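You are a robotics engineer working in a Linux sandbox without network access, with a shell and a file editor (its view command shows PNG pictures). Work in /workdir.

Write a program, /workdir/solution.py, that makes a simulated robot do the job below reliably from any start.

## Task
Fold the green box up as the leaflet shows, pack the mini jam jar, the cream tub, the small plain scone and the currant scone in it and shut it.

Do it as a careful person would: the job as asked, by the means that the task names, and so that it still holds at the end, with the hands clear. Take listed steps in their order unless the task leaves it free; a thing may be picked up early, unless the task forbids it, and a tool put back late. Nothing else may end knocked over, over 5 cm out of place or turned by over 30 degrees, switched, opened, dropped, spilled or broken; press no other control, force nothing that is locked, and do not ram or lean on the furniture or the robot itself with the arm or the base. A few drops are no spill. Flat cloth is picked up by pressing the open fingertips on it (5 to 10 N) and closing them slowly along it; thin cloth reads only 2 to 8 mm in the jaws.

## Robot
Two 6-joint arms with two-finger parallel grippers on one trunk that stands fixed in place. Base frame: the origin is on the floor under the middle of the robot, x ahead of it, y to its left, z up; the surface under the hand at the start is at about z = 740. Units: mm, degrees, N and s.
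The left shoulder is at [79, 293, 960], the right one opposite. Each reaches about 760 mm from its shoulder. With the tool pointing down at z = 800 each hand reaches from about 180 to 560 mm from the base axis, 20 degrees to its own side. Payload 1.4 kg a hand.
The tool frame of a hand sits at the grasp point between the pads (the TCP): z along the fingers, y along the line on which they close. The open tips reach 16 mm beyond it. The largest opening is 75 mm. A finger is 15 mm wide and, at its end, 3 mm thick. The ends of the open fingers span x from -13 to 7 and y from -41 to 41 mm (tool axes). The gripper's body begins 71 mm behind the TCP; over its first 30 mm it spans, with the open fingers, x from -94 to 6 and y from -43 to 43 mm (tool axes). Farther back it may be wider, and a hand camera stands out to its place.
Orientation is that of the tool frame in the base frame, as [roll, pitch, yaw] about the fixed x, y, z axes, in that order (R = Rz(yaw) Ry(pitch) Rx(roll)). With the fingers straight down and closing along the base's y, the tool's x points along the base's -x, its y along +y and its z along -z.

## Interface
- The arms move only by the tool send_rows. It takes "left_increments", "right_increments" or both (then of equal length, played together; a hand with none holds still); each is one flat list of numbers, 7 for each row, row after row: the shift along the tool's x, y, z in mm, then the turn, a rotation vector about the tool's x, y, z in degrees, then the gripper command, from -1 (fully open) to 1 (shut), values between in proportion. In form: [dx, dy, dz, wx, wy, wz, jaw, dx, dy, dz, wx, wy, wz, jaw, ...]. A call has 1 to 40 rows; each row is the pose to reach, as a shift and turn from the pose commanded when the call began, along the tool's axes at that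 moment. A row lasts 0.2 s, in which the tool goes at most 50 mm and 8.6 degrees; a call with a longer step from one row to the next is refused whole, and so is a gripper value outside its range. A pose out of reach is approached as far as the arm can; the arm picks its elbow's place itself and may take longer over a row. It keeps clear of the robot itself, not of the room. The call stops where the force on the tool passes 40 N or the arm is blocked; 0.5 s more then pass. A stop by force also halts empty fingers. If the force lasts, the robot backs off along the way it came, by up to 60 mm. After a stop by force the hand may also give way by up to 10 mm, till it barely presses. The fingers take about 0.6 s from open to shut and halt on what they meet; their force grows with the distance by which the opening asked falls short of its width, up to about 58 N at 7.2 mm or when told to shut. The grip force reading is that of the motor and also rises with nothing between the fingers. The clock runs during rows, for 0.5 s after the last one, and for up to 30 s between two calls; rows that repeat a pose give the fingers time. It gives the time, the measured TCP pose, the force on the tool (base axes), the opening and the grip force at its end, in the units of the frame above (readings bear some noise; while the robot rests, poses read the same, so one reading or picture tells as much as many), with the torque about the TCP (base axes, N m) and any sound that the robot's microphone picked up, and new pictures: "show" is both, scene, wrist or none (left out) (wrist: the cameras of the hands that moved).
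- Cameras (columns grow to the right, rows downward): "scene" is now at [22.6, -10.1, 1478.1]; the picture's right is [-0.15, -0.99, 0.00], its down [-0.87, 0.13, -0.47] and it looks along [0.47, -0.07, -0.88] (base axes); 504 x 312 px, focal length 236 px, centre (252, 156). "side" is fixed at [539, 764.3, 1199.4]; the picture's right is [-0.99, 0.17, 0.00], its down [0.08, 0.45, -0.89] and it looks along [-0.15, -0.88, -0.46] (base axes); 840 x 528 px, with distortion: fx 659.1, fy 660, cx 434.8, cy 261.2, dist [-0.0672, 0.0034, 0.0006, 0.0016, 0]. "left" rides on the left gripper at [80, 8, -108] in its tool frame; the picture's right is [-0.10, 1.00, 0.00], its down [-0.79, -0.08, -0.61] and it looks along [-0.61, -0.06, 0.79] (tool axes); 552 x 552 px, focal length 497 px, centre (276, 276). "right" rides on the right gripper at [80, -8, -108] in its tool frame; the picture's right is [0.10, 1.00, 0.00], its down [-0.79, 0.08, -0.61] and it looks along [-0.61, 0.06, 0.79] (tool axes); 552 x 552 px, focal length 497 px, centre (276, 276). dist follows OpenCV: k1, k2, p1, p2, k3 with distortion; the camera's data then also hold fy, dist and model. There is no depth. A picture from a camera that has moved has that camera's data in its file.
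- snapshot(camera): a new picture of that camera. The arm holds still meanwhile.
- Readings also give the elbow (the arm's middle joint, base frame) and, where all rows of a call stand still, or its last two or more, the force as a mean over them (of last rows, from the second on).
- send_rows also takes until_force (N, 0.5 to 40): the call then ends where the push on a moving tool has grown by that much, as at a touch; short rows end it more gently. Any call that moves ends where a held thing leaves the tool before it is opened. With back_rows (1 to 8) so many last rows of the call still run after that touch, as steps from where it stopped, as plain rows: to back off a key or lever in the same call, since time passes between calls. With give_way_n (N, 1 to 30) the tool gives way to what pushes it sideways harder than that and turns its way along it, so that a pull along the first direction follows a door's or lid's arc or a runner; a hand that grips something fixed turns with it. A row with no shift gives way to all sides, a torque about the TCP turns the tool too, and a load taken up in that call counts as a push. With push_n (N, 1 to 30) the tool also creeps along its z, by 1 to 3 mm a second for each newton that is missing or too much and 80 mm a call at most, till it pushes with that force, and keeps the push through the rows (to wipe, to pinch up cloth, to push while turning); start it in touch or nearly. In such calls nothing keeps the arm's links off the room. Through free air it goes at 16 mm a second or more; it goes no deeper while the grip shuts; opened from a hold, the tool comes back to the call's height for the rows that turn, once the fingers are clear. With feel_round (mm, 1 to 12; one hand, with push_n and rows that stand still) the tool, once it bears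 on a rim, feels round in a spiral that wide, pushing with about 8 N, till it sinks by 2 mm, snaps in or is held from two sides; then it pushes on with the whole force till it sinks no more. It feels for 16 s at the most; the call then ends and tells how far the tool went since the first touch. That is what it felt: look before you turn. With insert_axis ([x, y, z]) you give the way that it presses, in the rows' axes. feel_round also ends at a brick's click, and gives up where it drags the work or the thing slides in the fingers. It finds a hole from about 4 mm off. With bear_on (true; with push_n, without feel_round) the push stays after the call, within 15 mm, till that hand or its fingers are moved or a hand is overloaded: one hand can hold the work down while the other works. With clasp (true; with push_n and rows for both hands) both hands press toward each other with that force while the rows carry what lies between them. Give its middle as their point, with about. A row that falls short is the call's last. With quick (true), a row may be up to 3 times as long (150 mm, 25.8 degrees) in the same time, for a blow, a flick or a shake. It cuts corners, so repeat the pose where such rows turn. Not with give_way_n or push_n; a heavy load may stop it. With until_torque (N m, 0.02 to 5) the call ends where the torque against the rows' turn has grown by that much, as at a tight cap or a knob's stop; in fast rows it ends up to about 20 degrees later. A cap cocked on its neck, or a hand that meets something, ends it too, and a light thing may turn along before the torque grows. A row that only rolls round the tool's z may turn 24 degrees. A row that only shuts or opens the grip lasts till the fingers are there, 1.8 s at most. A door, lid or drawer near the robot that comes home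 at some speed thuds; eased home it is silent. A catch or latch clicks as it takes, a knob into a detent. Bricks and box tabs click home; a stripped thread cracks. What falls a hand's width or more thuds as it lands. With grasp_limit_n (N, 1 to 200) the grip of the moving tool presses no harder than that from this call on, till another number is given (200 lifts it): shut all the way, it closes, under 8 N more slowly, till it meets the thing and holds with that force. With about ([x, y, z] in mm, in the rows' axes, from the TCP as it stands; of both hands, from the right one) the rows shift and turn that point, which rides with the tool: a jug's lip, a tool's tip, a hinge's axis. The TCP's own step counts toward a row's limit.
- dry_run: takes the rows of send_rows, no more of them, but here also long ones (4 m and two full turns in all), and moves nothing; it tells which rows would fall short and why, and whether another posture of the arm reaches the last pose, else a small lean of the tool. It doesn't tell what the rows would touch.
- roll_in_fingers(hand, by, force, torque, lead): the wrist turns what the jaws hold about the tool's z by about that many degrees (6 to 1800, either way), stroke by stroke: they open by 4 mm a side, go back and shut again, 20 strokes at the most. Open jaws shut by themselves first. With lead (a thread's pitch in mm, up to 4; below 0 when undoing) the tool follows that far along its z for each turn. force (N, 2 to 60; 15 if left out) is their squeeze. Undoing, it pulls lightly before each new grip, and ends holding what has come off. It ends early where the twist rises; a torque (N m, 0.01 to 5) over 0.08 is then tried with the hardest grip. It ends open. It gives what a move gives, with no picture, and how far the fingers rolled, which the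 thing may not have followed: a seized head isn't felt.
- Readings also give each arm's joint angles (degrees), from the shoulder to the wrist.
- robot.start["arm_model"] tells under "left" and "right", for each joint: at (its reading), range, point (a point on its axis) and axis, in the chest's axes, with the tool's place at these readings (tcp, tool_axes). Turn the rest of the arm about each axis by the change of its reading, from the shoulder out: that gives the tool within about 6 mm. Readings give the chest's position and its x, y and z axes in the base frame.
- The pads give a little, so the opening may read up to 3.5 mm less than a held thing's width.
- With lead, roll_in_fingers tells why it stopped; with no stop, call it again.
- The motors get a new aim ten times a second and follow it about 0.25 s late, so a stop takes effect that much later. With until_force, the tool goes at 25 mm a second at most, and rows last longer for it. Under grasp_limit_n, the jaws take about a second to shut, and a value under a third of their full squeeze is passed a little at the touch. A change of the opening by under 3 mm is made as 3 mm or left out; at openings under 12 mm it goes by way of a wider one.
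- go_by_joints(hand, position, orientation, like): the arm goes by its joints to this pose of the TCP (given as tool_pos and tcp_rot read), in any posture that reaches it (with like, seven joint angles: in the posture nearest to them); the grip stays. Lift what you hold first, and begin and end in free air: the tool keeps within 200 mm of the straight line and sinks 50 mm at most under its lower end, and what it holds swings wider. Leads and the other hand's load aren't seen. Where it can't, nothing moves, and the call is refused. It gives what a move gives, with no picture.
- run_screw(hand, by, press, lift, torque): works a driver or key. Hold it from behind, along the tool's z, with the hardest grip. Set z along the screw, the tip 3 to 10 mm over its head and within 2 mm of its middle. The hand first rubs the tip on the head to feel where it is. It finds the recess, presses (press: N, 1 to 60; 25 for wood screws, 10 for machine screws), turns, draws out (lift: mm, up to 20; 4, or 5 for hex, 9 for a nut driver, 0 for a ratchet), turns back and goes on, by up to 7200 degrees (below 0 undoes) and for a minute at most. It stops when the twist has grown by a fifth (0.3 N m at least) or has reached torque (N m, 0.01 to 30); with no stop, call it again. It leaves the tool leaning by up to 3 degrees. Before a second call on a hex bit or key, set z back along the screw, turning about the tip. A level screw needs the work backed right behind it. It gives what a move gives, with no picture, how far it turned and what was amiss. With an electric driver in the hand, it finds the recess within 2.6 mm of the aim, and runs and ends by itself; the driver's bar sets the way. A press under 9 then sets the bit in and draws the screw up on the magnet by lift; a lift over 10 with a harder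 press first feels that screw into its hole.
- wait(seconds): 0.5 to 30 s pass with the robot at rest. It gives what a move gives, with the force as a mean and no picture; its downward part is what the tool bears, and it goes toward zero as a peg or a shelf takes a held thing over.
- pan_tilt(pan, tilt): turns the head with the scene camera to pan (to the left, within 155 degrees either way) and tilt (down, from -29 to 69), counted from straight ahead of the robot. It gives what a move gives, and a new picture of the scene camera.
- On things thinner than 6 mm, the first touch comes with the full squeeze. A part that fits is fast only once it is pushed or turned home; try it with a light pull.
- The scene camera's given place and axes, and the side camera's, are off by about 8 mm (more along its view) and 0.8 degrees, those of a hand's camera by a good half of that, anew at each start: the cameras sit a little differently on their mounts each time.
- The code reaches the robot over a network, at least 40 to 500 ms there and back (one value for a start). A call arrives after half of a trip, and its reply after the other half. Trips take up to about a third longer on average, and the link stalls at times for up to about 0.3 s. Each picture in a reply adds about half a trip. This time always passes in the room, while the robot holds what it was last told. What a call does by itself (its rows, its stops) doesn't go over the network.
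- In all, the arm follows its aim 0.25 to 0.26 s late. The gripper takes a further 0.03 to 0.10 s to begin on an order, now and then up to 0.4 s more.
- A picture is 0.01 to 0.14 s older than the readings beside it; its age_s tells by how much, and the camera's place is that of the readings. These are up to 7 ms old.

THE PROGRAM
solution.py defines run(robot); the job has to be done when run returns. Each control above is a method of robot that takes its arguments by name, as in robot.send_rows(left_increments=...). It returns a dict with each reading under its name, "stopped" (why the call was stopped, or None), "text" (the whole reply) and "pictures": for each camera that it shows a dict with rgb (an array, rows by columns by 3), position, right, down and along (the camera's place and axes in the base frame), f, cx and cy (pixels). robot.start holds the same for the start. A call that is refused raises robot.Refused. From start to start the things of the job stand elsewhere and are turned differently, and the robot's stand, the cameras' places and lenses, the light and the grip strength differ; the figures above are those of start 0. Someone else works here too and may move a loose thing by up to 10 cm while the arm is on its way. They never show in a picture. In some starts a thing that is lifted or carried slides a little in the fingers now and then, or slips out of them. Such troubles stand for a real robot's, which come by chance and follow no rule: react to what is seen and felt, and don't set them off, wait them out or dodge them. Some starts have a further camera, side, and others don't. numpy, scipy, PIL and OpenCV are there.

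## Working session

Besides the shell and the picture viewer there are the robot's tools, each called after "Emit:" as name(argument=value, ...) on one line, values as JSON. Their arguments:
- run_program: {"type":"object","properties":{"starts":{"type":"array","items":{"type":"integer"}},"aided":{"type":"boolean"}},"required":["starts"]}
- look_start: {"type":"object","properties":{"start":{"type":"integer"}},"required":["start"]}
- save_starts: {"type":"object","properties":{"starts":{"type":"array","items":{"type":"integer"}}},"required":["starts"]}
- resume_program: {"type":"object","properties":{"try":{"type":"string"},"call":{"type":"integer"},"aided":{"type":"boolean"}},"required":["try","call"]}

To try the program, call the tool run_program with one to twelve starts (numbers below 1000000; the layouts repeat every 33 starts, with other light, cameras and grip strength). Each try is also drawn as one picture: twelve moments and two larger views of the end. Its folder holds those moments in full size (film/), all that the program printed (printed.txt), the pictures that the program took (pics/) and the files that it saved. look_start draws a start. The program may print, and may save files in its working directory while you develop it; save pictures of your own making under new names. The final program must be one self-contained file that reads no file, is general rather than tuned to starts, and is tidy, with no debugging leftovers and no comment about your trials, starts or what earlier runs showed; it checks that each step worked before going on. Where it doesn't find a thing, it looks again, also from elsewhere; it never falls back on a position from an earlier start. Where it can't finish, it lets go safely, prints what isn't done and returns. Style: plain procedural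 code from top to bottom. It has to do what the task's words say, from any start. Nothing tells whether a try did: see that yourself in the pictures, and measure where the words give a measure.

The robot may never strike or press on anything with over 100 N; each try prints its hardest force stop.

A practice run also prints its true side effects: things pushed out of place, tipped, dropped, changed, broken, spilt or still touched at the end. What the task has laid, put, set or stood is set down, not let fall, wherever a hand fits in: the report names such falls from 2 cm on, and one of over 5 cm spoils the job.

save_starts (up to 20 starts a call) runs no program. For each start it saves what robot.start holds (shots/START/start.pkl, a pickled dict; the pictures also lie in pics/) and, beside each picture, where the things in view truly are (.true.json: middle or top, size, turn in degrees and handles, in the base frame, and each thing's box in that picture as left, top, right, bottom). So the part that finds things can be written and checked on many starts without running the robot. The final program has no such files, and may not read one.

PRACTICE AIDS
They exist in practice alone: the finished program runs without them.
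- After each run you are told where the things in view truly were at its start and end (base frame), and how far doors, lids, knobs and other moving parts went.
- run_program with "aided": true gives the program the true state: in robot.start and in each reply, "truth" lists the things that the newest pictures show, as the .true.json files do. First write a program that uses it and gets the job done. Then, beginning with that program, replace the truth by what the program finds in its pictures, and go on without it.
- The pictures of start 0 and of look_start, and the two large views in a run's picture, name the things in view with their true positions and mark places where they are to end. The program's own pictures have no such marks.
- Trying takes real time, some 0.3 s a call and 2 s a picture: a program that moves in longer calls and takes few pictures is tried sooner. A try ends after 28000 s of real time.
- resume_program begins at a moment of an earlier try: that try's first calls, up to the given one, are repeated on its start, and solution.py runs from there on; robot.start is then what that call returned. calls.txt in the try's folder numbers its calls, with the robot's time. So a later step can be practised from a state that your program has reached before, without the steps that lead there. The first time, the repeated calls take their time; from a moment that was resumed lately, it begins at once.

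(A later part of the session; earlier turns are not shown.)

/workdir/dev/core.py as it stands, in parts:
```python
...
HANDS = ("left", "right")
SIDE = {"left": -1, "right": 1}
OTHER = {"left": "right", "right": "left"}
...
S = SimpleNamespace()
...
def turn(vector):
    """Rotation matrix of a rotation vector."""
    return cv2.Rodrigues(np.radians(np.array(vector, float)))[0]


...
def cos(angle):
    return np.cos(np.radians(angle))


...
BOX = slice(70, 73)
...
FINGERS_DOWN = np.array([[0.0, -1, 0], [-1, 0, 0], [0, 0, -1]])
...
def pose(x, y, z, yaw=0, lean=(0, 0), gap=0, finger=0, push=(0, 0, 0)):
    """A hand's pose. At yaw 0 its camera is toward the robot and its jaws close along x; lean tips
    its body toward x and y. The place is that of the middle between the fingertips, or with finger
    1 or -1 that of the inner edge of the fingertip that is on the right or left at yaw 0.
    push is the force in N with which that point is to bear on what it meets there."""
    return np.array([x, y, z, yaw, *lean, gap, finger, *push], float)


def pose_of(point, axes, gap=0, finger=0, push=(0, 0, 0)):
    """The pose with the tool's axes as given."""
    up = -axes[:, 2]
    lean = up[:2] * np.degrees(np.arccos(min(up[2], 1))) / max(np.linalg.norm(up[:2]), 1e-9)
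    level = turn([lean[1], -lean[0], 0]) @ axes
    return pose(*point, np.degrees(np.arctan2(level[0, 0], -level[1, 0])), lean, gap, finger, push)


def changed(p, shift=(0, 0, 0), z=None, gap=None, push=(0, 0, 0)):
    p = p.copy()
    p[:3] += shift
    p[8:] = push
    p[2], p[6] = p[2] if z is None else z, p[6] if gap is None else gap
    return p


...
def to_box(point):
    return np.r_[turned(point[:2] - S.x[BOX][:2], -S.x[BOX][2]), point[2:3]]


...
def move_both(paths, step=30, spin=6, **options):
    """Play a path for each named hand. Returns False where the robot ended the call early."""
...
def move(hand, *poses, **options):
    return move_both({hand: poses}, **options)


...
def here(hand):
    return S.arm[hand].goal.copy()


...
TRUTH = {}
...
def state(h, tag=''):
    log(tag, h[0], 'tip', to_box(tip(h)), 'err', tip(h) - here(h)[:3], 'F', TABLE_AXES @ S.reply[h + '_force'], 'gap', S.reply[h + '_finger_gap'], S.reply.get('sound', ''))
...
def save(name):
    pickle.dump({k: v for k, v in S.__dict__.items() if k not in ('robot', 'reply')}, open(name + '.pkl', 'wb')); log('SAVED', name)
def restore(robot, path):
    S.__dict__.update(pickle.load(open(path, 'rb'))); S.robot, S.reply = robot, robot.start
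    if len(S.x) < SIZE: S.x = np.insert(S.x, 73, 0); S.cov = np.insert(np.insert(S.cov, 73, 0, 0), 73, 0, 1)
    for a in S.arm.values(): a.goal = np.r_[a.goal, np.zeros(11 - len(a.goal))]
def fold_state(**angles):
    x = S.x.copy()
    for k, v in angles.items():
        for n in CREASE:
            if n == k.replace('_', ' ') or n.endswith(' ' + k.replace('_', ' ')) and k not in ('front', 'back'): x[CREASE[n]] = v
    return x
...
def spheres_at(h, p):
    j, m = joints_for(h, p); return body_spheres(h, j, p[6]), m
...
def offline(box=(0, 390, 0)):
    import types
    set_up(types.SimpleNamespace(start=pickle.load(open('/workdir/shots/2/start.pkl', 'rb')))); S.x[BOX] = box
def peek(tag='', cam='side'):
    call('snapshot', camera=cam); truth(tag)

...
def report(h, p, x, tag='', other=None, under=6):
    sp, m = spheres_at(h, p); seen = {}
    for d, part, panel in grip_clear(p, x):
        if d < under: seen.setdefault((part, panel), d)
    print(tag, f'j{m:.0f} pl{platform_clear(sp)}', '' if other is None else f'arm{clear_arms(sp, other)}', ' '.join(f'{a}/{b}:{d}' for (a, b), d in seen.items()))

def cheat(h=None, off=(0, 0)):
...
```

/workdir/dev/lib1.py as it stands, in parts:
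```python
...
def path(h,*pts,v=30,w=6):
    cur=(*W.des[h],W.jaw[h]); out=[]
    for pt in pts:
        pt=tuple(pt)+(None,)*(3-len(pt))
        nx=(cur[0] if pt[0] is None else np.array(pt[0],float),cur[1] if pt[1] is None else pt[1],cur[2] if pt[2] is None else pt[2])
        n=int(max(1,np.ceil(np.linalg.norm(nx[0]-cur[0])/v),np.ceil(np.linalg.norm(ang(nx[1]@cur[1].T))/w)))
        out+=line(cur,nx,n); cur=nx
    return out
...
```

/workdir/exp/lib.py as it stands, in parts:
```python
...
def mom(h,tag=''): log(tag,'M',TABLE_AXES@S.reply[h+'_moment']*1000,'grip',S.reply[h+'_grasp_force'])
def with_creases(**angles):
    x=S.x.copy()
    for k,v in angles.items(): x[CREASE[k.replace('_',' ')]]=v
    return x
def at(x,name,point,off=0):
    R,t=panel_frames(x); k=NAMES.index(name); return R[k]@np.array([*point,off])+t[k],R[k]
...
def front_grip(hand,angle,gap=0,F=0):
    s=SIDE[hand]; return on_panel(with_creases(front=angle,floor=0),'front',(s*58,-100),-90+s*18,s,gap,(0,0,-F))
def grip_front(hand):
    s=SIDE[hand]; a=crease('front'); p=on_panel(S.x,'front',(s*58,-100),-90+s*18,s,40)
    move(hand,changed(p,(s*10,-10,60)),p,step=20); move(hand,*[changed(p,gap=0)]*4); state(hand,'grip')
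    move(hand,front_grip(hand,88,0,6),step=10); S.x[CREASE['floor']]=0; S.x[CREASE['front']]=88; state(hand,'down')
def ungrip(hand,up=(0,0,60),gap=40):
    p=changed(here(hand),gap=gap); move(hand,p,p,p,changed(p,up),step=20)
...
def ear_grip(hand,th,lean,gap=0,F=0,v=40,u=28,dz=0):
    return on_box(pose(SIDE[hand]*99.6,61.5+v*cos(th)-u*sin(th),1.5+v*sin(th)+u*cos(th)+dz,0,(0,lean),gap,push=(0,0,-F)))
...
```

```bash
cd /workdir; cat dev/devtools.py dev/fake.py; cat tools/x.sh tools/lg.sh tools/last.sh tools/build.py; cat exp/e1.py exp/e2.py exp/e3.py exp/e4.py
```

```text
# development hooks, appended to the build
import pickle, os
np.set_printoptions(suppress=True, linewidth=220, precision=1)
LOG = open('log.txt', 'a') if 'runs' in os.getcwd() else None
TRUTH = {}
SHOW = [True]
def log(*a): print(f'#{getattr(S, "calls", 0)}', *a, file=LOG, flush=True)
def note_truth(r):
    if r.get('truth') and r.get('pictures'):
        TRUTH.clear(); TRUTH.update({t['name']: t for t in r['truth']})
def short(n): return ''.join(w[0] if w in ('left', 'right') else w[:2].capitalize() for w in n.replace(' wall', '').replace('lid wing', 'wing').replace(' flap', '').split())
def truth(tag=''):
    b = TRUTH.get('green box')
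    log(tag, 'TRUTH', ' '.join(f"{short(n[10:])}={t['now']:.0f}" for n, t in sorted(TRUTH.items()) if 'now' in t and abs(t['now']) > 0.7), b and (-b['centre'][1], b['centre'][0], b['centre'][2], b['yaw'] + 90, b['tilt']))
def estimate(tag=''):
    log(tag, 'EST', ' '.join(f"{short(n)}={crease(n):.0f}" for n in sorted(CREASE) if abs(crease(n)) > 0.7), S.x[BOX])
def state(h, tag=''):
    log(tag, h[0], 'tip', to_box(tip(h)), 'err', tip(h) - here(h)[:3], 'F', TABLE_AXES @ S.reply[h + '_force'], 'gap', S.reply[h + '_finger_gap'], S.reply.get('sound', ''))
def show_fit(shot, pixels, met, change, prior):
    if not SHOW[0]: return
    log('fit', shot.camera, f'{met.sum()}/{len(met)}', change[:9])
    im = shot.rgb[..., ::-1].copy(); im[shot.hidden > 0] //= 2
    for p, m in zip(pixels, met): cv2.circle(im, (int(p[0]), int(p[1])), 1, (0, 255, 255) if m else (0, 0, 255), -1)
    os.makedirs('fit', exist_ok=True); cv2.imwrite(f'fit/{S.calls:03d}_{shot.camera}.jpg', im)
def save(name):
    pickle.dump({k: v for k, v in S.__dict__.items() if k not in ('robot', 'reply')}, open(name + '.pkl', 'wb')); log('SAVED', name)
def restore(robot, path):
    S.__dict__.update(pickle.load(open(path, 'rb'))); S.robot, S.reply = robot, robot.start
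    if len(S.x) < SIZE: S.x = np.insert(S.x, 73, 0); S.cov = np.insert(np.insert(S.cov, 73, 0, 0), 73, 0, 1)
    for a in S.arm.values(): a.goal = np.r_[a.goal, np.zeros(11 - len(a.goal))]
def fold_state(**angles):
    x = S.x.copy()
    for k, v in angles.items():
        for n in CREASE:
            if n == k.replace('_', ' ') or n.endswith(' ' + k.replace('_', ' ')) and k not in ('front', 'back'): x[CREASE[n]] = v
    return x
_G = np.array([(a, b, 0) for a in np.arange(-240, 241, 5.) for b in np.arange(-127, 310, 5.)]); _K = panel_at(_G); _G, _K = np.r_[_G[_K >= 0], EDGE_POINT], np.r_[_K[_K >= 0], EDGE_PANEL]
def panel_cloud(x):
    R, t = panel_frames(x); return np.einsum('nij,nj->ni', R[_K], _G) + t[_K]
def spheres_at(h, p):
    j, m = joints_for(h, p); return body_spheres(h, j, p[6]), m
def clear_panels(sp, x, skip=(), ignore=0, at=None):
    P = panel_cloud(x); k = np.array([not any(NAMES[i] == s for s in skip) for i in range(len(NAMES))])[_K]
    if ignore: sp = sp[np.linalg.norm(sp[:, :3] - at, axis=1) > ignore]
    d = np.linalg.norm(sp[:, None, :3] - P[k][None], axis=2) - sp[:, 3:] - 1.5; i = np.unravel_index(d.argmin(), d.shape)
    return round(d[i]), NAMES[_K[k][i[1]]]
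def clear_arms(a, b): return round((np.linalg.norm(a[:, None, :3] - b[None, :, :3], axis=2) - a[:, None, 3] - b[None, :, 3]).min())
def offline(box=(0, 390, 0)):
    import types
    set_up(types.SimpleNamespace(start=pickle.load(open('/workdir/shots/2/start.pkl', 'rb')))); S.x[BOX] = box
def peek(tag='', cam='side'):
    call('snapshot', camera=cam); truth(tag)

def note_move(plans):
    if LOG is None: return
    with open('moves.txt', 'a') as f:
        for h in plans:
            a = S.arm[h]; c = solve_joints(h, *a.command, a.joints)[0]
            print(SIDE[h], *np.r_[a.goal, a.joints, c, read_joints(h), a.way, S.reply[h + '_force']].round(3), file=f)
from scipy.spatial import ConvexHull
def _hull(v): return ConvexHull(np.array(v, float)).equations
def _box(x, y, z): return _hull([(a, b, c) for a in x for b in y for c in z])
_FINGER = {'tip': _hull([(x, y, z) for z, xs, t in ((16, (-4, 7.5), 2.5), (-8, (-26, 7.5), 6.5)) for x in xs for y in (0, t)]),
           'finger': _hull([(x, y, z) for z, xs, t in ((-8, (-26, 7.5), 6.5), (-29, (-45, 7.5), 15)) for x in xs for y in (0, t)]),
           'root': _hull([(x, y, z) for z, xs, t in ((-29, (-45, 7.5), 15), (-50, (-93, 7.5), 23), (-66, (-93, 7.5), 23)) for x in xs for y in (0, t)])}
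_BODY = {'plate': _box((-94, 7), (-43, 43), (-80, -66)), 'motor': _box((-70, -12), (-29, 29), (-200, -80)), 'strut': _box((-12, 75), (-12, 12), (-120, -104)), 'camera': _box((70, 104), (-24, 24), (-127, -88))}
def grip_clear(p, x, skip=(), parts=None):
    "least distances of the gripper's parts to panels and table: list of (distance, part, panel)"
    place, axes = tool_pose(p); keep = ~np.isin(_K, [NAMES.index(s) for s in skip]); L = (panel_cloud(x)[keep] - place) @ axes; K = _K[keep]; out = []
    F = np.c_[L[:, 0], abs(L[:, 1]) - p[6] / 2, L[:, 2]]
    for group, Q in ((_FINGER, F), (_BODY, L)):
        for name, eq in group.items():
            d = (Q @ eq[:, :3].T + eq[:, 3]).max(1) - 1.5
            for k in np.unique(K[d < 30]): out.append((round(d[K == k].min()), name, short(NAMES[k])))
    for name, v in (('root', [(-93, s * (p[6] / 2 + 23), -50) for s in (-1, 1)]), ('plate', [(a, b, -66) for a in (-94, 7) for b in (-43, 43)]), ('camera', [(a, b, c) for a in (70, 104) for b in (-24, 24) for c in (-127, -88)])):
        out.append((round((place + np.array(v) @ axes.T)[:, 2].min()), name, 'table'))
    return sorted(out)
def platform_clear(sp):
    sp = sp[:-7]; d = np.c_[np.maximum(sp[:, 1] - 160, 0), np.maximum(np.maximum(85 - sp[:, 2], sp[:, 2] - 125), 0)]
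    return round((np.linalg.norm(d, axis=1) - sp[:, 3]).min())
def report(h, p, x, tag='', other=None, under=6):
    sp, m = spheres_at(h, p); seen = {}
    for d, part, panel in grip_clear(p, x):
        if d < under: seen.setdefault((part, panel), d)
    print(tag, f'j{m:.0f} pl{platform_clear(sp)}', '' if other is None else f'arm{clear_arms(sp, other)}', ' '.join(f'{a}/{b}:{d}' for (a, b), d in seen.items()))

def cheat(h=None, off=(0, 0)):
    "set the estimate from the truth"
    peek('cheat'); b = TRUTH['green box']; rock = b['tilt']
    S.x[BOX] = (-b['centre'][1] + off[0], b['centre'][0] - 61.5 * (1 - cos(rock)) + off[1], b['yaw'] + 90); S.x[CREASE['floor']] = rock
    for n, t in TRUTH.items():
        k = n[10:].replace(' wall top', ' top').replace(' wall', '').replace('lid wing', 'wing').replace(' flap', '').replace('lid tuck', 'tuck')
        if 'now' in t and k in CREASE: S.x[CREASE[k]] = t['now']
        elif 'now' in t: log('UNKNOWN', n)
"""kinematic stand-in to check reach of an experiment before a real try"""
import sys; sys.path.insert(0,'/workdir/dev')
import pickle,numpy as np,runpy,os,types
os.chdir('/workdir/view'); G=runpy.run_path('/workdir/solution.py'); g=G['run'].__globals__; S=g['S']
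st=pickle.load(open('/workdir/shots/2/start.pkl','rb')); st['truth']=[dict(name='green box',centre=[388,-44,742],yaw=-90,tilt=0)]
def call(name,**kw):
    S.calls+=1
    if name=='send_rows':
        for h in g['HANDS']:
            if h+'_increments' in kw:
                a=np.r_[[np.zeros(7)],np.reshape(kw[h+'_increments'],(-1,7))]
                if np.linalg.norm(np.diff(a[:,:3],axis=0),axis=1).max()>50: print('LONG ROW',S.calls)
                r=[g['turn'](v) for v in a[:,3:6]]
                if max(np.linalg.norm(g['turn_vector'](p.T@q)) for p,q in zip(r,r[1:]))>8.6: print('BIG TURN',S.calls)
        sp=[g['body_spheres'](h,S.arm[h].joints,S.arm[h].goal[6]) for h in g['HANDS']]; c=g['clear_arms'](*sp)
        if c<10: print('ARMS',S.calls,c)
        if min(map(g['platform_clear'],sp))<15: print('PLATFORM',S.calls,list(map(g['platform_clear'],sp)))
    return dict(stopped=None,text='',pictures=st['pictures'])
g.update(call=call,cheat=lambda *a,**k:0,tip=lambda h:S.arm[h].goal[:3],take=lambda *a,**k:None,fit_box=lambda *a,**k:{},fit_fingertips=lambda s:False,state=lambda *a:0,truth=lambda *a:0,save=lambda n:0,estimate=lambda *a:0,read_joints=lambda h:getattr(S.arm[h],'joints',np.array(st[h+'_joint angles'])[g['JOINTS']]))
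g["TRUTH"].update({"green box "+n+w:dict(now=10) for n in g["NAMES"] for w in (""," wall")}); g["log"]=lambda *a:0
g['run'](types.SimpleNamespace(start=st)); print('fake ok',S.calls)
#!/bin/bash
# x.sh exp.py : build dev solution with exp/lib.py + exp
cd /workdir; cat exp/lib.py $1 > /tmp/exp.py; python3 tools/build.py dev /tmp/exp.py
#!/bin/bash
d=$(ls -dt /workdir/runs/*/ | head -1); echo $d; cut -c1-240 $d/log.txt | sed 's/  */ /g; s/\[ /[/g; s/ \]/]/g; s/\.0,/,/g' | awk '/TRUTH/{sub(/^#[0-9]+ /,""); sub(/TRUTH/,""); printf " |%s", $0; next}{printf "\n%s",$0}' | grep . | tail -n ${1:-200}; tail -4 $d/printed.txt
#!/bin/bash
# last.sh [cols scale pattern]: log of the newest run and a montage of its pictures
d=$(ls -dt /workdir/runs/*/ | head -1); echo $d; cut -c1-260 $d/log.txt; tail -5 $d/printed.txt
if [ -n "$1" ]; then python3 /workdir/tools/mont.py /workdir/view/a.png $1 $2 $(ls $d/pics/*.png | grep -v /000_ | grep -E "$3" | sort | tail -n ${4:-100}); fi
"""build.py dev [exp.py] -> dev/core.py + solution.py (with hooks) ; build.py final -> clean solution.py"""
import glob,sys
src=''.join(open(f).read() for f in sorted(glob.glob('/workdir/src/*.py')))
if sys.argv[1]=='final':
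    open('/workdir/solution.py','w').write(''.join(l for l in src.splitlines(True) if '#DEV' not in l).rstrip()+'\n')
else:
    src+='\n'+open('/workdir/dev/devtools.py').read(); open('/workdir/dev/core.py','w').write(src)
    open('/workdir/solution.py','w').write(src+'\n'+(open(sys.argv[2]).read() if len(sys.argv)>2 else ''))
def viewpoint(hand, target, height, yaw, lean=(0, 0), gap=75):
    for extra in range(0, 50, 5):
        inward = S.arm[hand].links[0][:2] - target
        p = pose(*target, 0, yaw, lean + extra * inward / np.linalg.norm(inward), gap)
        sight = tool_pose(p)[1] @ (-78, 0, 124)
        p = changed(p, sight * height / sight[2])
        if reaches(hand, p, margin=7):
            return p
def run(robot):
    set_up(robot)
    b=[t for t in robot.start['truth'] if t['name']=='green box'][0]
    expect(BOX,[-b['centre'][1],b['centre'][0],b['yaw']+90],[12,12,2])
    for h in HANDS: jump(h,pose(SIDE[h]*380,260,200,SIDE[h]*-20,gap=75))
    for h in HANDS:
        s=SIDE[h]
        for tg,hh,yaw,lean in (((0,90),150,0,(0,0)),((s*60,20),110,s*70,(0,0)),((s*110,60),90,0,(s*20,-10)),((0,0),80,s*100,(0,-15)),((s*80,150),100,-s*30,(s*10,-25))):
            move(h,viewpoint(h,on_box(pose(*tg,0))[:2],hh,yaw,lean),step=40,spin=7)
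            shot=take(h)
            if not S.arm[h].mounted and fit_fingertips(shot): shot=take(h)
            fit_box(shot)
        move(h,pose(s*330,280,200,0,gap=75),step=40,spin=7)
    save('a')
    for h in HANDS:
        s=SIDE[h]
        for p in (pose(s*60,0,20,0,(0,-10)),pose(s*260,0,20,0,(s*15,0)),pose(0,-100,20,s*90,(0,-15))):
            move(h,on_box(changed(p,z=60)),on_box(p)); state(h,'hover')
            move(h,on_box(changed(p,z=-12)),step=8); state(h,'touch')
            move(h,on_box(changed(p,z=60)))
        move(h,pose(s*330,280,200,0,gap=75),step=40,spin=7)
def run(robot):
    restore(robot,'/workdir/runs/021_start2/b.pkl')
    for alpha,N,step,top in ((10,3,15,16),(10,5,7,16),(3,5,15,16),(20,5,15,16),(10,5,15,27)):
        p=pose(87,260,3,0,(alpha,-33),40,1)
        move('right',on_box(changed(p,(12,0,40))),on_box(changed(p,(8,0,10))))
        move('right',on_box(changed(p,(8,0,0),push=(0,0,-2))),on_box(changed(p,push=(-3,0,-1.5))),on_box(changed(p,push=(-N,0,-.5))),step=5); state('right',(alpha,N,step))
        P=[]
        for a in np.linspace(0,top,5):
            q=p.copy(); q[:3],R=flat_to_box((87,256,1),'tuck',back=a,lid=min(a*.65,10)); q[:3]+=(0,4,2); q[8:]=R@(-N,0,.3+min(a/14,1)*.7); P.append(on_box(q))
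        move('right',*P,step=step); state('right'); peek('','right')
        move('right',changed(here('right'),(25,0,0)))
    peek('released','right'); save('c')
def run(robot):
    restore(robot,'/workdir/runs/017_start2/a.pkl')
    drag('left',np.array([10,405,0.]))
    H=pose(-30,45,0,-30,(-15,0))
    p=pose(70,-127,0,90,(0,-10),40,-1)
    move('left',on_box(changed(H,z=70)))
    move('right',on_box(changed(p,(0,-8,70)))); fit_box(take('right')); estimate()
    hold('left',H,20); state('left','hold')
    save('h')
    N=6
    move('right',on_box(changed(p,(0,-6,12))))
    move('right',on_box(changed(p,(0,-5,0),push=(0,0,-3))),step=5); state('right','down')
    move('right',on_box(changed(p,push=(0,N,-3))),step=5); state('right','preload'); peek('','right')
    q=changed(p,push=(0,N,0))
    move('right',on_box(q),*[on_box(arc(changed(q,push=(0,N,min(a/6,2.4))),'front',a)) for a in (7,14,21,28)],step=10); state('right','lifted'); peek('','right'); peek()
    move('right',changed(here('right'),(0,-25,0))); peek('released','right')
def wall_pose(th,v,u,lean,gap=0,F=0,x=99.6):
    return pose(x,61.5+v*cos(th)-u*sin(th),1.5+v*sin(th)+u*cos(th),0,(0,lean),gap,push=(0,0,-F))
def mom(h,tag=''): log(tag,'M',TABLE_AXES@S.reply[h+'_moment']*1000,'grip',S.reply[h+'_grasp_force'])
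def stroke(hand,th0,th1,v,u,lean0):
    P=lambda th,gap=0,F=0: on_box(wall_pose(th,v,u,lean0-(th-th0),gap,F))
    move(hand,changed(P(th0,40),(0,-10,60)),P(th0,40),step=20)
    move(hand,P(th0),P(th0),P(th0),P(th0),grasp_limit_n=200); state(hand,'grasp'); mom(hand)
    for a in np.linspace(th0,th1,4)[1:]:
        move(hand,P(a,0,5),step=8,spin=4); state(hand,a); mom(hand); peek('',hand)
    peek()
    move(hand,P(th1-20,0,2),step=8,spin=4); peek('back20',hand)
    move(hand,P(th1-20,40),P(th1-20,40),P(th1-20,40),changed(P(th1-20,40),(0,-30,70))); peek('rel',hand)
def run(robot):
    restore(robot,'/workdir/runs/037_start2/x.pkl')
    let_go('left',80); move('left',pose(-230,330,150,-30,(0,-10),0))
    hand='right'
    move(hand,changed(here(hand),z=100))
    stroke(hand,0,51,30,25,-3); save('y')
```

View /workdir/view/a.png

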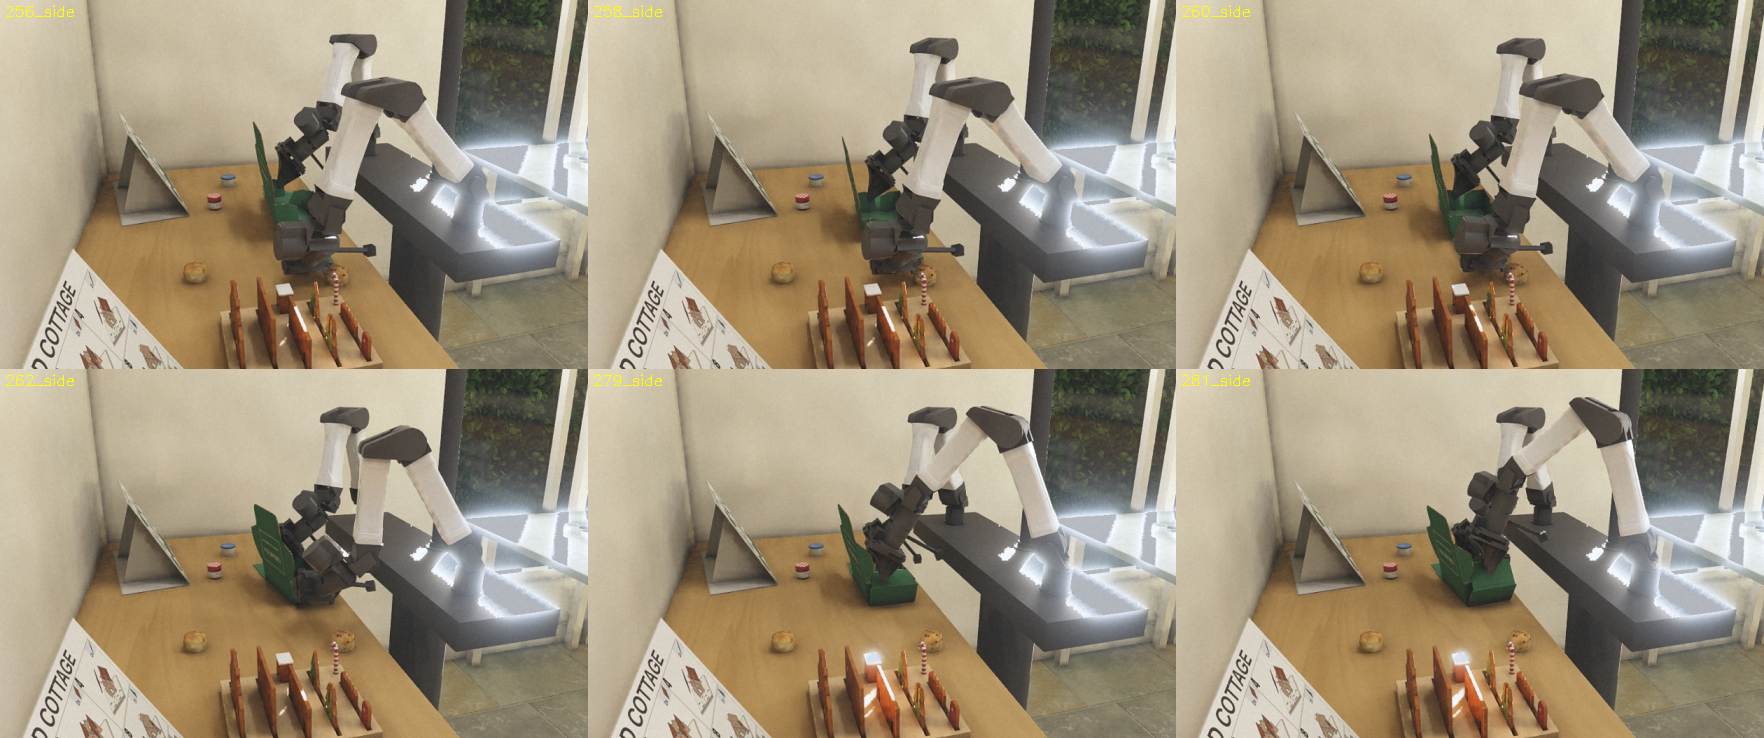

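```bash
cd /workdir
python3 - <<'E'
import json
for t in json.load(open('shots/2/pics/000_scene.true.json')) if isinstance(json.load(open('shots/2/pics/000_scene.true.json')),list) else json.load(open('shots/2/pics/000_scene.true.json'))['things']:
    print({k:v for k,v in t.items() if k!='box'})
E
tools/lg.sh | cut -c1-330 | tail -24
```

```text
{'name': 'green box', 'centre': [388.0, -44.0, 742.0], 'size': [206.0, 123.0, 3.0], 'yaw': -90.0, 'tilt': 0, 'foot_top_z': [740.0, 743.0]}
{'name': 'mini jam jar', 'centre': [568.0, -282.0, 761.0], 'size': [43.0, 43.0, 42.0], 'yaw': -25.0, 'tilt': 0, 'foot_top_z': [740.0, 782.0]}
{'name': 'green box inside', 'top': [392.0, -44.0, 743.0], 'size': [162.0, 96.0], 'yaw': -90.0}
{'name': 'cream tub', 'centre': [515.0, -431.0, 757.0], 'size': [52.0, 52.0, 35.0], 'yaw': -10.0, 'tilt': 0, 'foot_top_z': [740.0, 775.0]}
{'name': 'small plain scone', 'centre': [658.0, 192.0, 758.0], 'size': [49.0, 49.0, 36.0], 'yaw': 87.0, 'tilt': 0, 'foot_top_z': [740.0, 776.0]}
{'name': 'currant scone', 'centre': [363.0, 282.0, 758.0], 'size': [49.0, 49.0, 36.0], 'yaw': 44.0, 'tilt': 0, 'foot_top_z': [740.0, 776.0]}
{'name': 'green box right front ear', 'centre': [295.0, -171.0, 742.0], 'handles': [[299.0, -193.0, 742.0]], 'moves': 'turns', 'axis': [-1.0, 0.0, 0.0], 'pivot': [293.0, -144.0, 742.0], 'now': -0.0, 'shut_open': [90.0, 0.0]}
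{'name': 'green box left front ear', 'centre': [295.0, 84.0, 742.0], 'handles': [[299.0, 106.0, 742.0]], 'moves': 'turns', 'axis': [1.0, 0.0, 0.0], 'pivot': [293.0, 56.0, 742.0], 'now': -0.0, 'shut_open': [90.0, 0.0]}
{'name': 'green box right outer wall', 'centre': [389.0, -180.0, 742.0], 'moves': 'turns', 'axis': [-1.0, 0.0, 0.0], 'pivot': [388.0, -147.0, 742.0], 'now': 0.0, 'shut_open': [90.0, 0.0]}
{'name': 'green box right wall top', 'centre': [389.0, -216.0, 742.0], 'moves': 'turns', 'axis': [-1.0, 0.0, 0.0], 'pivot': [389.0, -213.0, 742.0], 'now': -0.0, 'shut_open': [90.0, 0.0]}
{'name': 'green box right inner wall', 'centre': [389.0, -252.0, 742.0], 'handles': [[389.0, -277.0, 742.0]], 'moves': 'turns', 'axis': [-1.0, 0.0, 0.0], 'pivot': [389.0, -220.0, 742.0], 'now': -0.0, 'shut_open': [90.0, 0.0]}
{'name': 'green box front wall', 'centre': [294.0, -44.0, 742.0], 'moves': 'turns', 'axis': [0.0, 1.0, 0.0], 'pivot': [327.0, -44.0, 742.0], 'now': -0.0, 'shut_open': [90.0, 0.0]}
{'name': 'green box left outer wall', 'centre': [388.0, 93.0, 742.0], 'moves': 'turns', 'axis': [1.0, 0.0, 0.0], 'pivot': [388.0, 60.0, 742.0], 'now': 0.0, 'shut_open': [90.0, 0.0]}
{'name': 'green box right back ear', 'centre': [482.0, -171.0, 742.0], 'handles': [[478.0, -193.0, 742.0]], 'moves': 'turns', 'axis': [-1.0, 0.0, 0.0], 'pivot': [484.0, -143.0, 742.0], 'now': -0.0, 'shut_open': [90.0, 0.0]}
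{'name': 'green box left wall top', 'centre': [388.0, 129.0, 742.0], 'moves': 'turns', 'axis': [1.0, 0.0, 0.0], 'pivot': [388.0, 126.0, 742.0], 'now': -0.0, 'shut_open': [90.0, 0.0]}
{'name': 'green box left inner wall', 'centre': [388.0, 165.0, 742.0], 'handles': [[388.0, 190.0, 742.0]], 'moves': 'turns', 'axis': [1.0, 0.0, 0.0], 'pivot': [388.0, 132.0, 742.0], 'now': -0.0, 'shut_open': [90.0, 0.0]}
/workdir/runs/046_start2/
 |cheat  Fr=88 lBaEa=91 lFrEa=95 rBaEa=90 rFrEa=95 rTo=1 (31, 380, 741, 0, 0)
#190 grasp r tip [98.2 96.3 43.9] err [-1.4 3.4 5.] F [-0.2 -2.7 1.9] gap 2.0 
#191 70 r tip [97.7 50.7 48.9] err [-1.9 1.8 0.2] F [-0.1 2.7 5.3] gap 2.0  | Ba=70 Fr=88 lBaEa=91 lFrEa=95 rBaEa=89 rFrEa=95 rTo=1 (31, 380, 741, 0, 0) |cheat  Fr=88 lBaEa=91 lFrEa=95 rBaEa=89 rFrEa=95 rTo=1 (31, 380, 741, 0, 0)
#197 grasp r tip [98. 79.1 50.5] err [-1.6 0.1 3.4] F [1.1 -4.2 0.1] gap 2.2 
#200 88 r tip [100.5 31.5 39.] err [0.9 -3.4 -3.4] F [0.5 -0.1 6.1] gap 2.0  | Ba=81 Fr=88 lFrEa=95 rBaEa=87 rFrEa=95 rTo=1 (31, 378, 741, -2, 0) |cheat  Ba=81 Fr=88 lFrEa=95 rBaEa=87 rFrEa=95 rTo=1 (31, 378, 741, -2, 0)
#202 SAVED a |lifted  Ba=63 lFrEa=95 rBaEa=87 rFrEa=95 rTo=1 (32, 380, 762, -4, 19)
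#205 under l tip [-226.2 19.4 2.6] err [-4.2 -0.4 -1.4] F [-3.6 -0.2 0.4] gap 0.0  | Ba=63 lIn=-1 lTo=-1 rBaEa=90 rFrEa=95 rTo=1 (38, 380, 763, -2, 19) |down  Ba=80 Fr=88 lIn=2 lOu=4 lTo=3 rBaEa=88 rFrEa=95 rTo=1 (39, 372, 742, -5, 0)
#208 SAVED b
#209 STOP stopped in row 4 (left hand): the force on the tool passed its limit at 40 N (the readings are from after the stop); the commanded pose is now the measured one []
#209 slid l tip [-215.9 18.4 5.] err [0. 0. 0.] F [-0.4 0.3 -0.6] gap 0.0  | Ba=80 Fr=88 lIn=2 lOu=3 lTo=2 rBaEa=93 rFrEa=95 rTo=1 (52, 378, 744, -3, 2)
#211 raised l tip [-106.1 -10. 44.] err [2. -5.1 -3.5] F [-3. 0.2 -3.8] gap 0.0  | Ba=81 lBaEa=90 lFrEa=95 lIn=3 lOu=48 lTo=6 rBaEa=107 rFrEa=94 rOu=1 rTo=1 (76, 352, 743, 10, 1)
#212 SAVED c
#213 (55, 25) l tip [-106.9 -13.7 39.7] err [4.8 -8.8 -4.3] F [-1.4 -1.6 -4.] gap 24.8  | Ba=82 lBaEa=90 lFrEa=95 lIn=3 lOu=65 lTo=6 rBaEa=108 rFrEa=94 rOu=2 rTo=1 (75, 349, 745, 12, 2)
#215 (55, 75) l tip [-94.6 -8.6 49.6] err [10.2 -4. 5.6] F [-1.3 -0.4 -1.9] gap 74.7  | Ba=81 lBaEa=90 lFrEa=95 lIn=5 lOu=90 lTo=10 rBaEa=108 rFrEa=94 rOu=1 rTo=1 (75, 350, 744, 12, 1)
#217 (40, 66) l tip [-88.4 -2.9 53.8] err [16.6 1.5 9.8] F [-2.3 -0.7 -1.3] gap 65.7  | Ba=81 lBaEa=91 lFrEa=95 lIn=15 lWi=-1 lOu=90 lTo=25 rBaEa=107 rFrEa=94 rOu=1 rTo=1 (77, 351, 741, 11, 0)
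#219 (25, 55) l tip [-80.2 1. 57.7] err [25. 5.1 13.7] F [-3.3 -3. 5.8] gap 54.9  | Ba=81 lBaEa=92 lFrEa=95 lIn=16 lWi=-1 lOu=90 lTo=50 rBaEa=106 rFrEa=94 rTo=1 (77, 351, 741, 11, 0)
#221 (10, 45) l tip [-83. 9.4 59.3] err [22.5 13.7 15.3] F [-8.2 -3.9 5.1] gap 45.7  | Ba=81 lBaEa=91 lFrEa=95 lIn=19 lWi=7 lOu=82 lTo=80 rBaEa=104 rFrEa=94 rTo=1 (77, 358, 741, 6, 0)
#223 (0, 32) l tip [-75.3 19. 67.1] err [30.5 23. 23.1] F [-6.3 -4.1 7.] gap 32.9  | Ba=81 lBaEa=89 lFrEa=95 lIn=21 lWi=44 lOu=80 lTo=79 rBaEa=101 rFrEa=94 rTo=1 (75, 365, 741, 2, 0)
#225 (0, 16) l tip [-69.4 19.4 69.2] err [36.4 23.1 25.2] F [0.3 0.4 6.9] gap 16.9  | Ba=81 lBaEa=88 lFrEa=95 lIn=18 lWi=52 lOu=82 lTo=80 rBaEa=101 rFrEa=94 rTo=1 (75, 366, 741, 2, 0)
#227 pinch l tip [-76. 20.9 69.8] err [29.9 24.9 25.8] F [0.6 1. 6.1] gap 0.0  | Ba=81 lBaEa=85 lFrEa=95 lIn=12 lWi=25 lOu=69 lTo=89 rBaEa=100 rFrEa=94 rTo=1 (74, 367, 742, 1, 0)
#228 SAVED d |rel  Ba=81 lBaEa=91 lFrEa=95 lIn=9 lWi=23 lOu=61 lTo=53 rBaEa=104 rFrEa=94 rTo=1 (72, 354, 741, 8, 0)
#230 SAVED e
```

```bash
cd /workdir; cat >> exp/lib.py <<'E'
def carry(hand,a,b,limit=5,yaw=0,la=(0,0),lb=(0,0),z=10,yb=None):
    p=pose(*a,z,yaw,la,75); q=pose(*b,z,yaw if yb is None else yb,lb,0)
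    move(hand,changed(p,z=100),p,step=25); move(hand,*[changed(p,gap=0)]*8,grasp_limit_n=limit); state(hand,'item'); mom(hand)
    move(hand,changed(p,z=110,gap=0),changed(q,z=110),changed(q,z=z+1),step=25); state(hand,'set')
    move(hand,*[changed(q,gap=75)]*4,changed(q,z=110,gap=75),grasp_limit_n=200)
def flap_pose(hand,a,c,lam,gap=0,force=0,d=36,y=-5,pitch=25,off=None,lift=0):
    s=SIDE[hand]; x=with_creases(**{hand+'_outer':a,hand+'_top':c/2,hand+'_inner':c/2,'floor':0})
    if off is None: off=-4-26*np.tan(np.radians(max(0,100-lam-a-c)))
    place,R=at(x,hand+' inner',(s*(176+d),y),off)
    A=turn(Z*x[BOX][2])@turn(Y*s*lam)@turn(X*pitch)@FINGERS_DOWN
    if gap is None: gap=np.clip((105-s*to_box(place)[0])/cos(lam),0,70)
    return pose_of(place+Z*lift,A,gap,-s,R[:,2]*force)
def raise_flap(hand):
    g=OTHER[hand]; s=SIDE[hand]; low=here(g)
    P=lambda a,c=0,F=0,**k: flap_pose(hand,a,c,50,0,F,d=42,pitch=12,y=0,**k)
    move(g,changed(low,(0,0,45)),step=15); 
    p=P(0,off=0,lift=3)
    move(hand,changed(p,(s*45,0,110)),changed(p,(s*45,0,10)),p,step=20); state(hand,'under'); peek()
    move_both({hand:[changed(p,(0,0,3))],g:[changed(low,push=(0,0,-15))]},step=15); state(g,'down'); peek()
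    move(hand,*[P(a,a/4,a/75) for a in (25,37,50,62,75,88)],step=15); state(hand,'up'); peek()
    move(hand,P(65,10,.3),P(38),changed(P(33),(s*25,0,0)),changed(P(33),(s*25,0,90)),step=20); peek('rel')
def raise_back(h,after):
    def stroke(a,b,l0,after=None):
        P=lambda th,gap=0,F=0: ear_grip(h,th,l0-(th-a),gap,F,u=33)
        move(h,changed(P(a,36),(0,-15,60)),P(a,36),step=20); move(h,*[P(a)]*4); state(h,'grasp')
        move(h,*[P(t,0,4) for t in np.linspace(a,b,5)[1:]],step=10,spin=5); state(h,b); peek('')
        return P
    P=stroke(17,72,0); move(h,P(36,0,2),step=10); ungrip(h,(0,-15,50)); peek('rest')
    a=TRUTH.get('green box back wall',dict(now=31))['now']
    P=stroke(a,90,2); move(h,changed(P(94,0,20),(0,0,2)),step=10); state(h,'pressed'); after(); cheat()
def roll(hand,every=False):
    s=SIDE[hand]; P=lambda *a,**k: flap_pose(hand,*a,**k)
    move(hand,changed(P(35,0,50,45),(s*25,0,90)),changed(P(35,0,50,45),(s*25,0,0)),P(38,0,50,45),step=20); state(hand,'start'); peek()
    for a in ((60,10,50,45,.6),(75,20,50,48,1),(90,35,48,52,1.6),(90,60,42,52,2.5),(90,90,30,None,3),(90,120,17,None,3),(90,150,6,None,2)):
        move(hand,P(*a),step=12,spin=4); state(hand,a[:2]); peek()
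    save('r'+hand[0])
    p=P(90,180,0,0); move(hand,p,p,p,p,p,grasp_limit_n=30); state(hand,'pinch'); peek()
E
cat > exp/e7.py <<'E'
def run(robot):
    restore(robot,'/workdir/runs/045_start2/b.pkl'); cheat()
    raise_flap('right'); save('a')
    move('right',pose(260,330,150,20,(10,-10),40))
    ungrip('left',(-20,0,70)); cheat()
    carry('left',(-282,363),(-260,560),5,0,(0,0),(0,-15)); peek('parked')
    grip_front('right'); cheat(); save('b')
    raise_flap('left'); cheat(); save('c')
    def free(): ungrip('right',(20,0,70)); move('right',changed(here('right'),(120,0,20)))
    raise_back('left',free); save('d')
    roll('right'); save('e')
    ungrip('right',(0,-20,60),30); peek('rel'); save('f')
E
tools/x.sh exp/e7.py; python3 dev/fake.py
cat > /tmp/t.py <<'E'
import sys; sys.path.insert(0,'/workdir/dev')
from core import *; exec(open('/workdir/exp/lib.py').read()); offline((31,380,0))
S.x=fold_state(front=88,back=19,front_ear=92,back_ear=92,outer=43)
for h in HANDS:
    report(h,front_grip(h,88,40),S.x,'front grip')
    for th,l in ((17,0),(72,-55),(31,2),(94,-61)): report(h,ear_grip(h,th,l,36,u=33),with_creases(back=th),f'ear {th}')
S.x=fold_state(front=88,back=90,front_ear=92,back_ear=92,outer=43)
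h='right'; o=spheres_at('left',ear_grip('left',94,-61,0,u=33))[0]
for a in ((38,0,50,45),(60,10,50,45,.6),(75,20,50,48,1),(90,35,48,52,1.6),(90,60,42,52,2.5),(90,90,30,None,3),(90,120,17,None,3),(90,150,6,None,2),(90,180,0,10)):
    p=flap_pose(h,*a); report(h,p,with_creases(right_outer=a[0],right_top=a[1]/2,right_inner=a[1]/2),f'{a} {to_box(p[:3])} {p[6]:.0f}',o)
E
python3 /tmp/t.py
```

```text
PLATFORM 225 [6, 91]
front grip j61 pl111  
ear 17 j18 pl181  
ear 72 j42 pl89  
ear 31 j16 pl184  
ear 94 j35 pl78  camera/table:0
front grip j51 pl111  
ear 17 j26 pl206  
ear 72 j31 pl89  
ear 31 j24 pl201  
ear 94 j24 pl70  camera/table:0
(38, 0, 50, 45) [194.8  -5.   60.9] 45 j36 pl60 arm253 finger/rIn:-1 tip/rIn:0
(60, 10, 50, 45, 0.6) [155.2  -5.   97.2] 45 j35 pl60 arm211 tip/rIn:0
(75, 20, 50, 48, 1) [121.8  -5.  108.1] 48 j32 pl61 arm177 tip/rIn:0
(90, 35, 48, 52, 1.6) [ 83.9  -5.  105.7] 52 j32 pl61 arm139 tip/rIn:1
(90, 60, 42, 52, 2.5) [70.8 -5.  94.8] 52 j33 pl61 arm127 tip/rIn:1 tip/rOu:2
(90, 90, 30, None, 3) [62.6 -5.  76.2] 49 j37 pl60 arm120 tip/rIn:1 tip/rOu:1 tip/rFrEa:3
(90, 120, 17, None, 3) [64.3 -5.  56.3] 43 j42 pl60 arm115 tip/rOu:0 tip/rIn:1 finger/rOu:4 tip/rFrEa:4
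(90, 150, 6, None, 2) [75.4 -5.  40.1] 30 j47 pl60 arm108 tip/rOu:0 tip/rIn:1 finger/rOu:2 finger/rTo:3 tip/rTo:3 root/rOu:5 root/rTo:5 tip/rFrEa:5
(90, 180, 0, 10) [92.6 -5.  31.5] 10 j49 pl60 arm95 finger/rOu:-2 finger/rTo:-2 tip/rOu:-2 tip/rTo:0 root/rOu:1 root/rTo:1 finger/rIn:2 root/rIn:2 tip/rIn:2 finger/rFrEa:3 tip/rBaEa:3 tip/rFrEa:3 root/rFrEa:5Traceback (most recent call last):
  File "/workdir/dev/fake.py", line 21, in <module>
    g['run'](types.SimpleNamespace(start=st)); print('fake ok',S.calls)
    ~~~~~~~~^^^^^^^^^^^^^^^^^^^^^^^^^^^^^^^^^
  File "/workdir/solution.py", line 927, in run
    raise_back('left',free); save('d')
    ~~~~~~~~~~^^^^^^^^^^^^^
  File "/workdir/solution.py", line 910, in raise_back
    P=stroke(a,90,2); move(h,changed(P(94,0,20),(0,0,2)),step=10); state(h,'pressed'); after(); cheat()
                      ~~~~^^^^^^^^^^^^^^^^^^^^^^^^^^^^^^^^^^^^^^^
  File "/workdir/solution.py", line 406, in move
    return move_both({hand: poses}, **options)
  File "/workdir/solution.py", line 383, in move_both
    plans = {hand: plan_rows(hand, poses, step, spin) for hand, poses in paths.items()}
                   ~~~~~~~~~^^^^^^^^^^^^^^^^^^^^^^^^^
  File "/workdir/solution.py", line 369, in plan_rows
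    raise Failed(f"the {hand} hand does not reach {p[:3].round()}")
<run_path>.Failed: the left hand does not reach [-69. 406.  41.]
```

```bash
cd /workdir; python3 - <<'E'
s=open('exp/lib.py').read()
s=s.replace("P=stroke(17,72,0); move(h,P(36,0,2),step=10)","P=stroke(17,76,9); move(h,P(40,0,2),step=10)").replace("a=TRUTH.get('green box back wall',dict(now=31))['now']\n    P=stroke(a,90,2)","a=max(30,TRUTH.get('green box back wall',dict(now=37))['now'])\n    P=stroke(a,90,8)")
open('exp/lib.py','w').write(s)
E
sed -i "s/move('right',pose(260,330,150,20,(10,-10),40))/move('right',pose(260,330,150,20,(10,-10),40))/" exp/e7.py; tools/x.sh exp/e7.py; python3 dev/fake.py
```

```text
Traceback (most recent call last):
  File "/workdir/dev/fake.py", line 21, in <module>
    g['run'](types.SimpleNamespace(start=st)); print('fake ok',S.calls)
    ~~~~~~~~^^^^^^^^^^^^^^^^^^^^^^^^^^^^^^^^^
  File "/workdir/solution.py", line 927, in run
    raise_back('left',free); save('d')
    ~~~~~~~~~~^^^^^^^^^^^^^
  File "/workdir/solution.py", line 908, in raise_back
    P=stroke(17,76,9); move(h,P(40,0,2),step=10); ungrip(h,(0,-15,50)); peek('rest')
  File "/workdir/solution.py", line 905, in stroke
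    move(h,changed(P(a,36),(0,-15,60)),P(a,36),step=20); move(h,*[P(a)]*4); state(h,'grasp')
    ~~~~^^^^^^^^^^^^^^^^^^^^^^^^^^^^^^^^^^^^^^^^^^^^^^^
  File "/workdir/solution.py", line 406, in move
    return move_both({hand: poses}, **options)
  File "/workdir/solution.py", line 383, in move_both
    plans = {hand: plan_rows(hand, poses, step, spin) for hand, poses in paths.items()}
                   ~~~~~~~~~^^^^^^^^^^^^^^^^^^^^^^^^^
  File "/workdir/solution.py", line 369, in plan_rows
    raise Failed(f"the {hand} hand does not reach {p[:3].round()}")
<run_path>.Failed: the left hand does not reach [-69. 455. 105.]
```

```bash
cd /workdir; python3 - <<'E'
s=open('exp/lib.py').read()
s=s.replace("move(h,changed(P(a,36),(0,-15,60)),P(a,36),step=20); move(h,*[P(a)]*4); state(h,'grasp')\n        move(h,*[P(t,0,4) for t in np.linspace(a,b,5)[1:]],step=10,spin=5); state(h,b); peek('')","move(h,changed(ear_grip(h,a,-10,36,u=33),(0,-15,65)),P(a,36),step=20); move(h,*[P(a)]*4); state(h,'grasp')\n        move(h,*[P(t,0,4) for t in np.linspace(a,b,5)[1:]],step=10,spin=5); state(h,b); peek('')")
s=s.replace("""    move(g,changed(low,(0,0,45)),step=15); 
""","""    shift=np.r_[np.array(goal)-S.x[BOX][:2],0]; move(g,changed(low,(0,0,45)),changed(low,shift+(0,0,45)),step=15); low=changed(low,shift); S.x[BOX][:2]=goal
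""").replace("def raise_flap(hand):","def raise_flap(hand,goal):")
open('exp/lib.py','w').write(s)
E
sed -i "s/raise_flap('right')/raise_flap('right',(31,380))/; s/raise_flap('left')/raise_flap('left',(0,365))/" exp/e7.py; tools/x.sh exp/e7.py; python3 dev/fake.py
```

```text
fake ok 249
```

Emit:
resume_program(try="045_start2", call=187, aided=true)

```text
start 2: the program crashed; ended at 391 s after 32 calls; force stops 0; side effects: none; picture: runs/047_start2/film.png
truly, at the start (base frame, mm): green box middle [388.0, -44.0, 742.0], turned -90.0 degrees; mini jam jar middle [568.0, -282.0, 761.0], turned -25.0 degrees; green box inside top [392.0, -44.0, 743.0], turned -90.0 degrees; cream tub middle [515.0, -431.0, 757.0], turned -10.0 degrees; small plain scone middle [658.0, 192.0, 758.0], turned 87.0 degrees; currant scone middle [363.0, 282.0, 758.0], turned 44.0 degrees; green box right front ear middle [295.0, -171.0, 742.0], turned to -0.0 degrees (shut 90.0, open 0.0); green box left front ear middle [295.0, 84.0, 742.0], turned to -0.0 degrees (shut 90.0, open 0.0); green box right outer wall middle [389.0, -180.0, 742.0], turned to 0.0 degrees (shut 90.0, open 0.0); green box right wall top middle [389.0, -216.0, 742.0], turned to -0.0 degrees (shut 90.0, open 0.0); green box right inner wall middle [389.0, -252.0, 742.0], turned to -0.0 degrees (shut 90.0, open 0.0); green box front wall middle [294.0, -44.0, 742.0], turned to -0.0 degrees (shut 90.0, open 0.0); green box left outer wall middle [388.0, 93.0, 742.0], turned to 0.0 degrees (shut 90.0, open 0.0); green box right back ear middle [482.0, -171.0, 742.0], turned to -0.0 degrees (shut 90.0, open 0.0); green box left wall top middle [388.0, 129.0, 742.0], turned to -0.0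 degrees (shut 90.0, open 0.0); green box left inner wall middle [388.0, 165.0, 742.0], turned to -0.0 degrees (shut 90.0, open 0.0)
truly, at the end (base frame, mm): green box middle [411.0, -118.0, 754.0], turned -82.0 degrees; mini jam jar middle [572.0, -246.0, 761.0], turned -51.0 degrees; green box inside top [415.0, -117.0, 755.0], turned -82.0 degrees; cream tub middle [515.0, -431.0, 757.0], turned -10.0 degrees; small plain scone middle [658.0, 192.0, 758.0], turned 87.0 degrees; currant scone middle [551.0, 257.0, 758.0], turned 45.0 degrees; green box front wall middle [358.0, -126.0, 800.0], turned to 89.2 degrees (shut 90.0, open 0.0); green box left front ear middle [371.0, -25.0, 793.0], turned to 95.0 degrees (shut 90.0, open 0.0); striped candy cane middle [401.0, 384.0, 786.0], turned -83.0 degrees; green box left outer wall middle [392.0, 17.0, 755.0], turned to -0.0 degrees (shut 90.0, open 0.0); green box right front ear middle [398.0, -219.0, 793.0], turned to 94.4 degrees (shut 90.0, open 0.0); green box left wall top middle [387.0, 53.0, 755.0], turned to 0.4 degrees (shut 90.0, open 0.0); green box left inner wall middle [383.0, 89.0, 755.0], turned to 0.6 degrees (shut 90.0, open 0.0); green box right outer wall middle [433.0, -245.0, 775.0], turned to 38.9 degrees (shut 90.0, open 0.0); pointed fir biscuit middle [449.0, 422.0, 791.0], turned -90.0 degrees; gingerbread chimney middle [499.0, 387.0, 784.0], turned -90.0 degrees
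truly, parts that move: green box right front ear turns from 90 (shut) to 0 (open) degrees: -0 at the start, -0 to 94.9 on the way, 94.4 at the end; green box left front ear turns from 90 (shut) to 0 (open) degrees: -0 at the start, -0 to 95.2 on the way, 95 at the end; green box right outer wall turns from 90 (shut) to 0 (open) degrees: 0 at the start, 0 to 85.1 on the way, 38.9 at the end; green box right wall top turns from 90 (shut) to 0 (open) degrees: -0 at the start, -0 to 6.8 on the way, 1.3 at the end; green box right inner wall turns from 90 (shut) to 0 (open) degrees: -0 at the start, -0 to 6.1 on the way, 1.3 at the end; green box front wall turns from 90 (shut) to 0 (open) degrees: -0 at the start, -0 to 90.7 on the way, 89.2 at the end; green box left outer wall turns from 90 (shut) to 0 (open) degrees: 0 at the start, 0 to 4.8 on the way, -0 at the end; green box right back ear turns from 90 (shut) to 0 (open) degrees: -0 at the start, -0 to 89.5 on the way, 89.5 at the end
Traceback (most recent call last):
  File "solution.py", line 927, in run
    raise_back('left',free); save('d')
    ~~~~~~~~~~^^^^^^^^^^^^^
  File "solution.py", line 908, in raise_back
    P=stroke(17,76,9); move(h,P(40,0,2),step=10); ungrip(h,(0,-15,50)); peek('rest')
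  File "solution.py", line 905, in stroke
    move(h,changed(ear_grip(h,a,-10,36,u=33),(0,-15,65)),P(a,36),step=20); move(h,*[P(a)]*4); state(h,'grasp')
    ~~~~^^^^^^^^^^^^^^^^^^^^^^^^^^^^^^^^^^^^^^^^^^^^^^^^^^^^^^^^^^^^^^^^^
  File "solution.py", line 406, in move
    return move_both({hand: poses}, **options)
  File "solution.py", line 383, in move_both
    plans = {hand: plan_rows(hand, poses, step, spin) for hand, poses in paths.items()}
                   ~~~~~~~~~^^^^^^^^^^^^^^^^^^^^^^^^^
  File "solution.py", line 369, in plan_rows
    raise Failed(f"the {hand} hand does not reach {p[:3].round()}")
<run_path>.Failed: the left hand does not reach [  7. 474.  94.]
```

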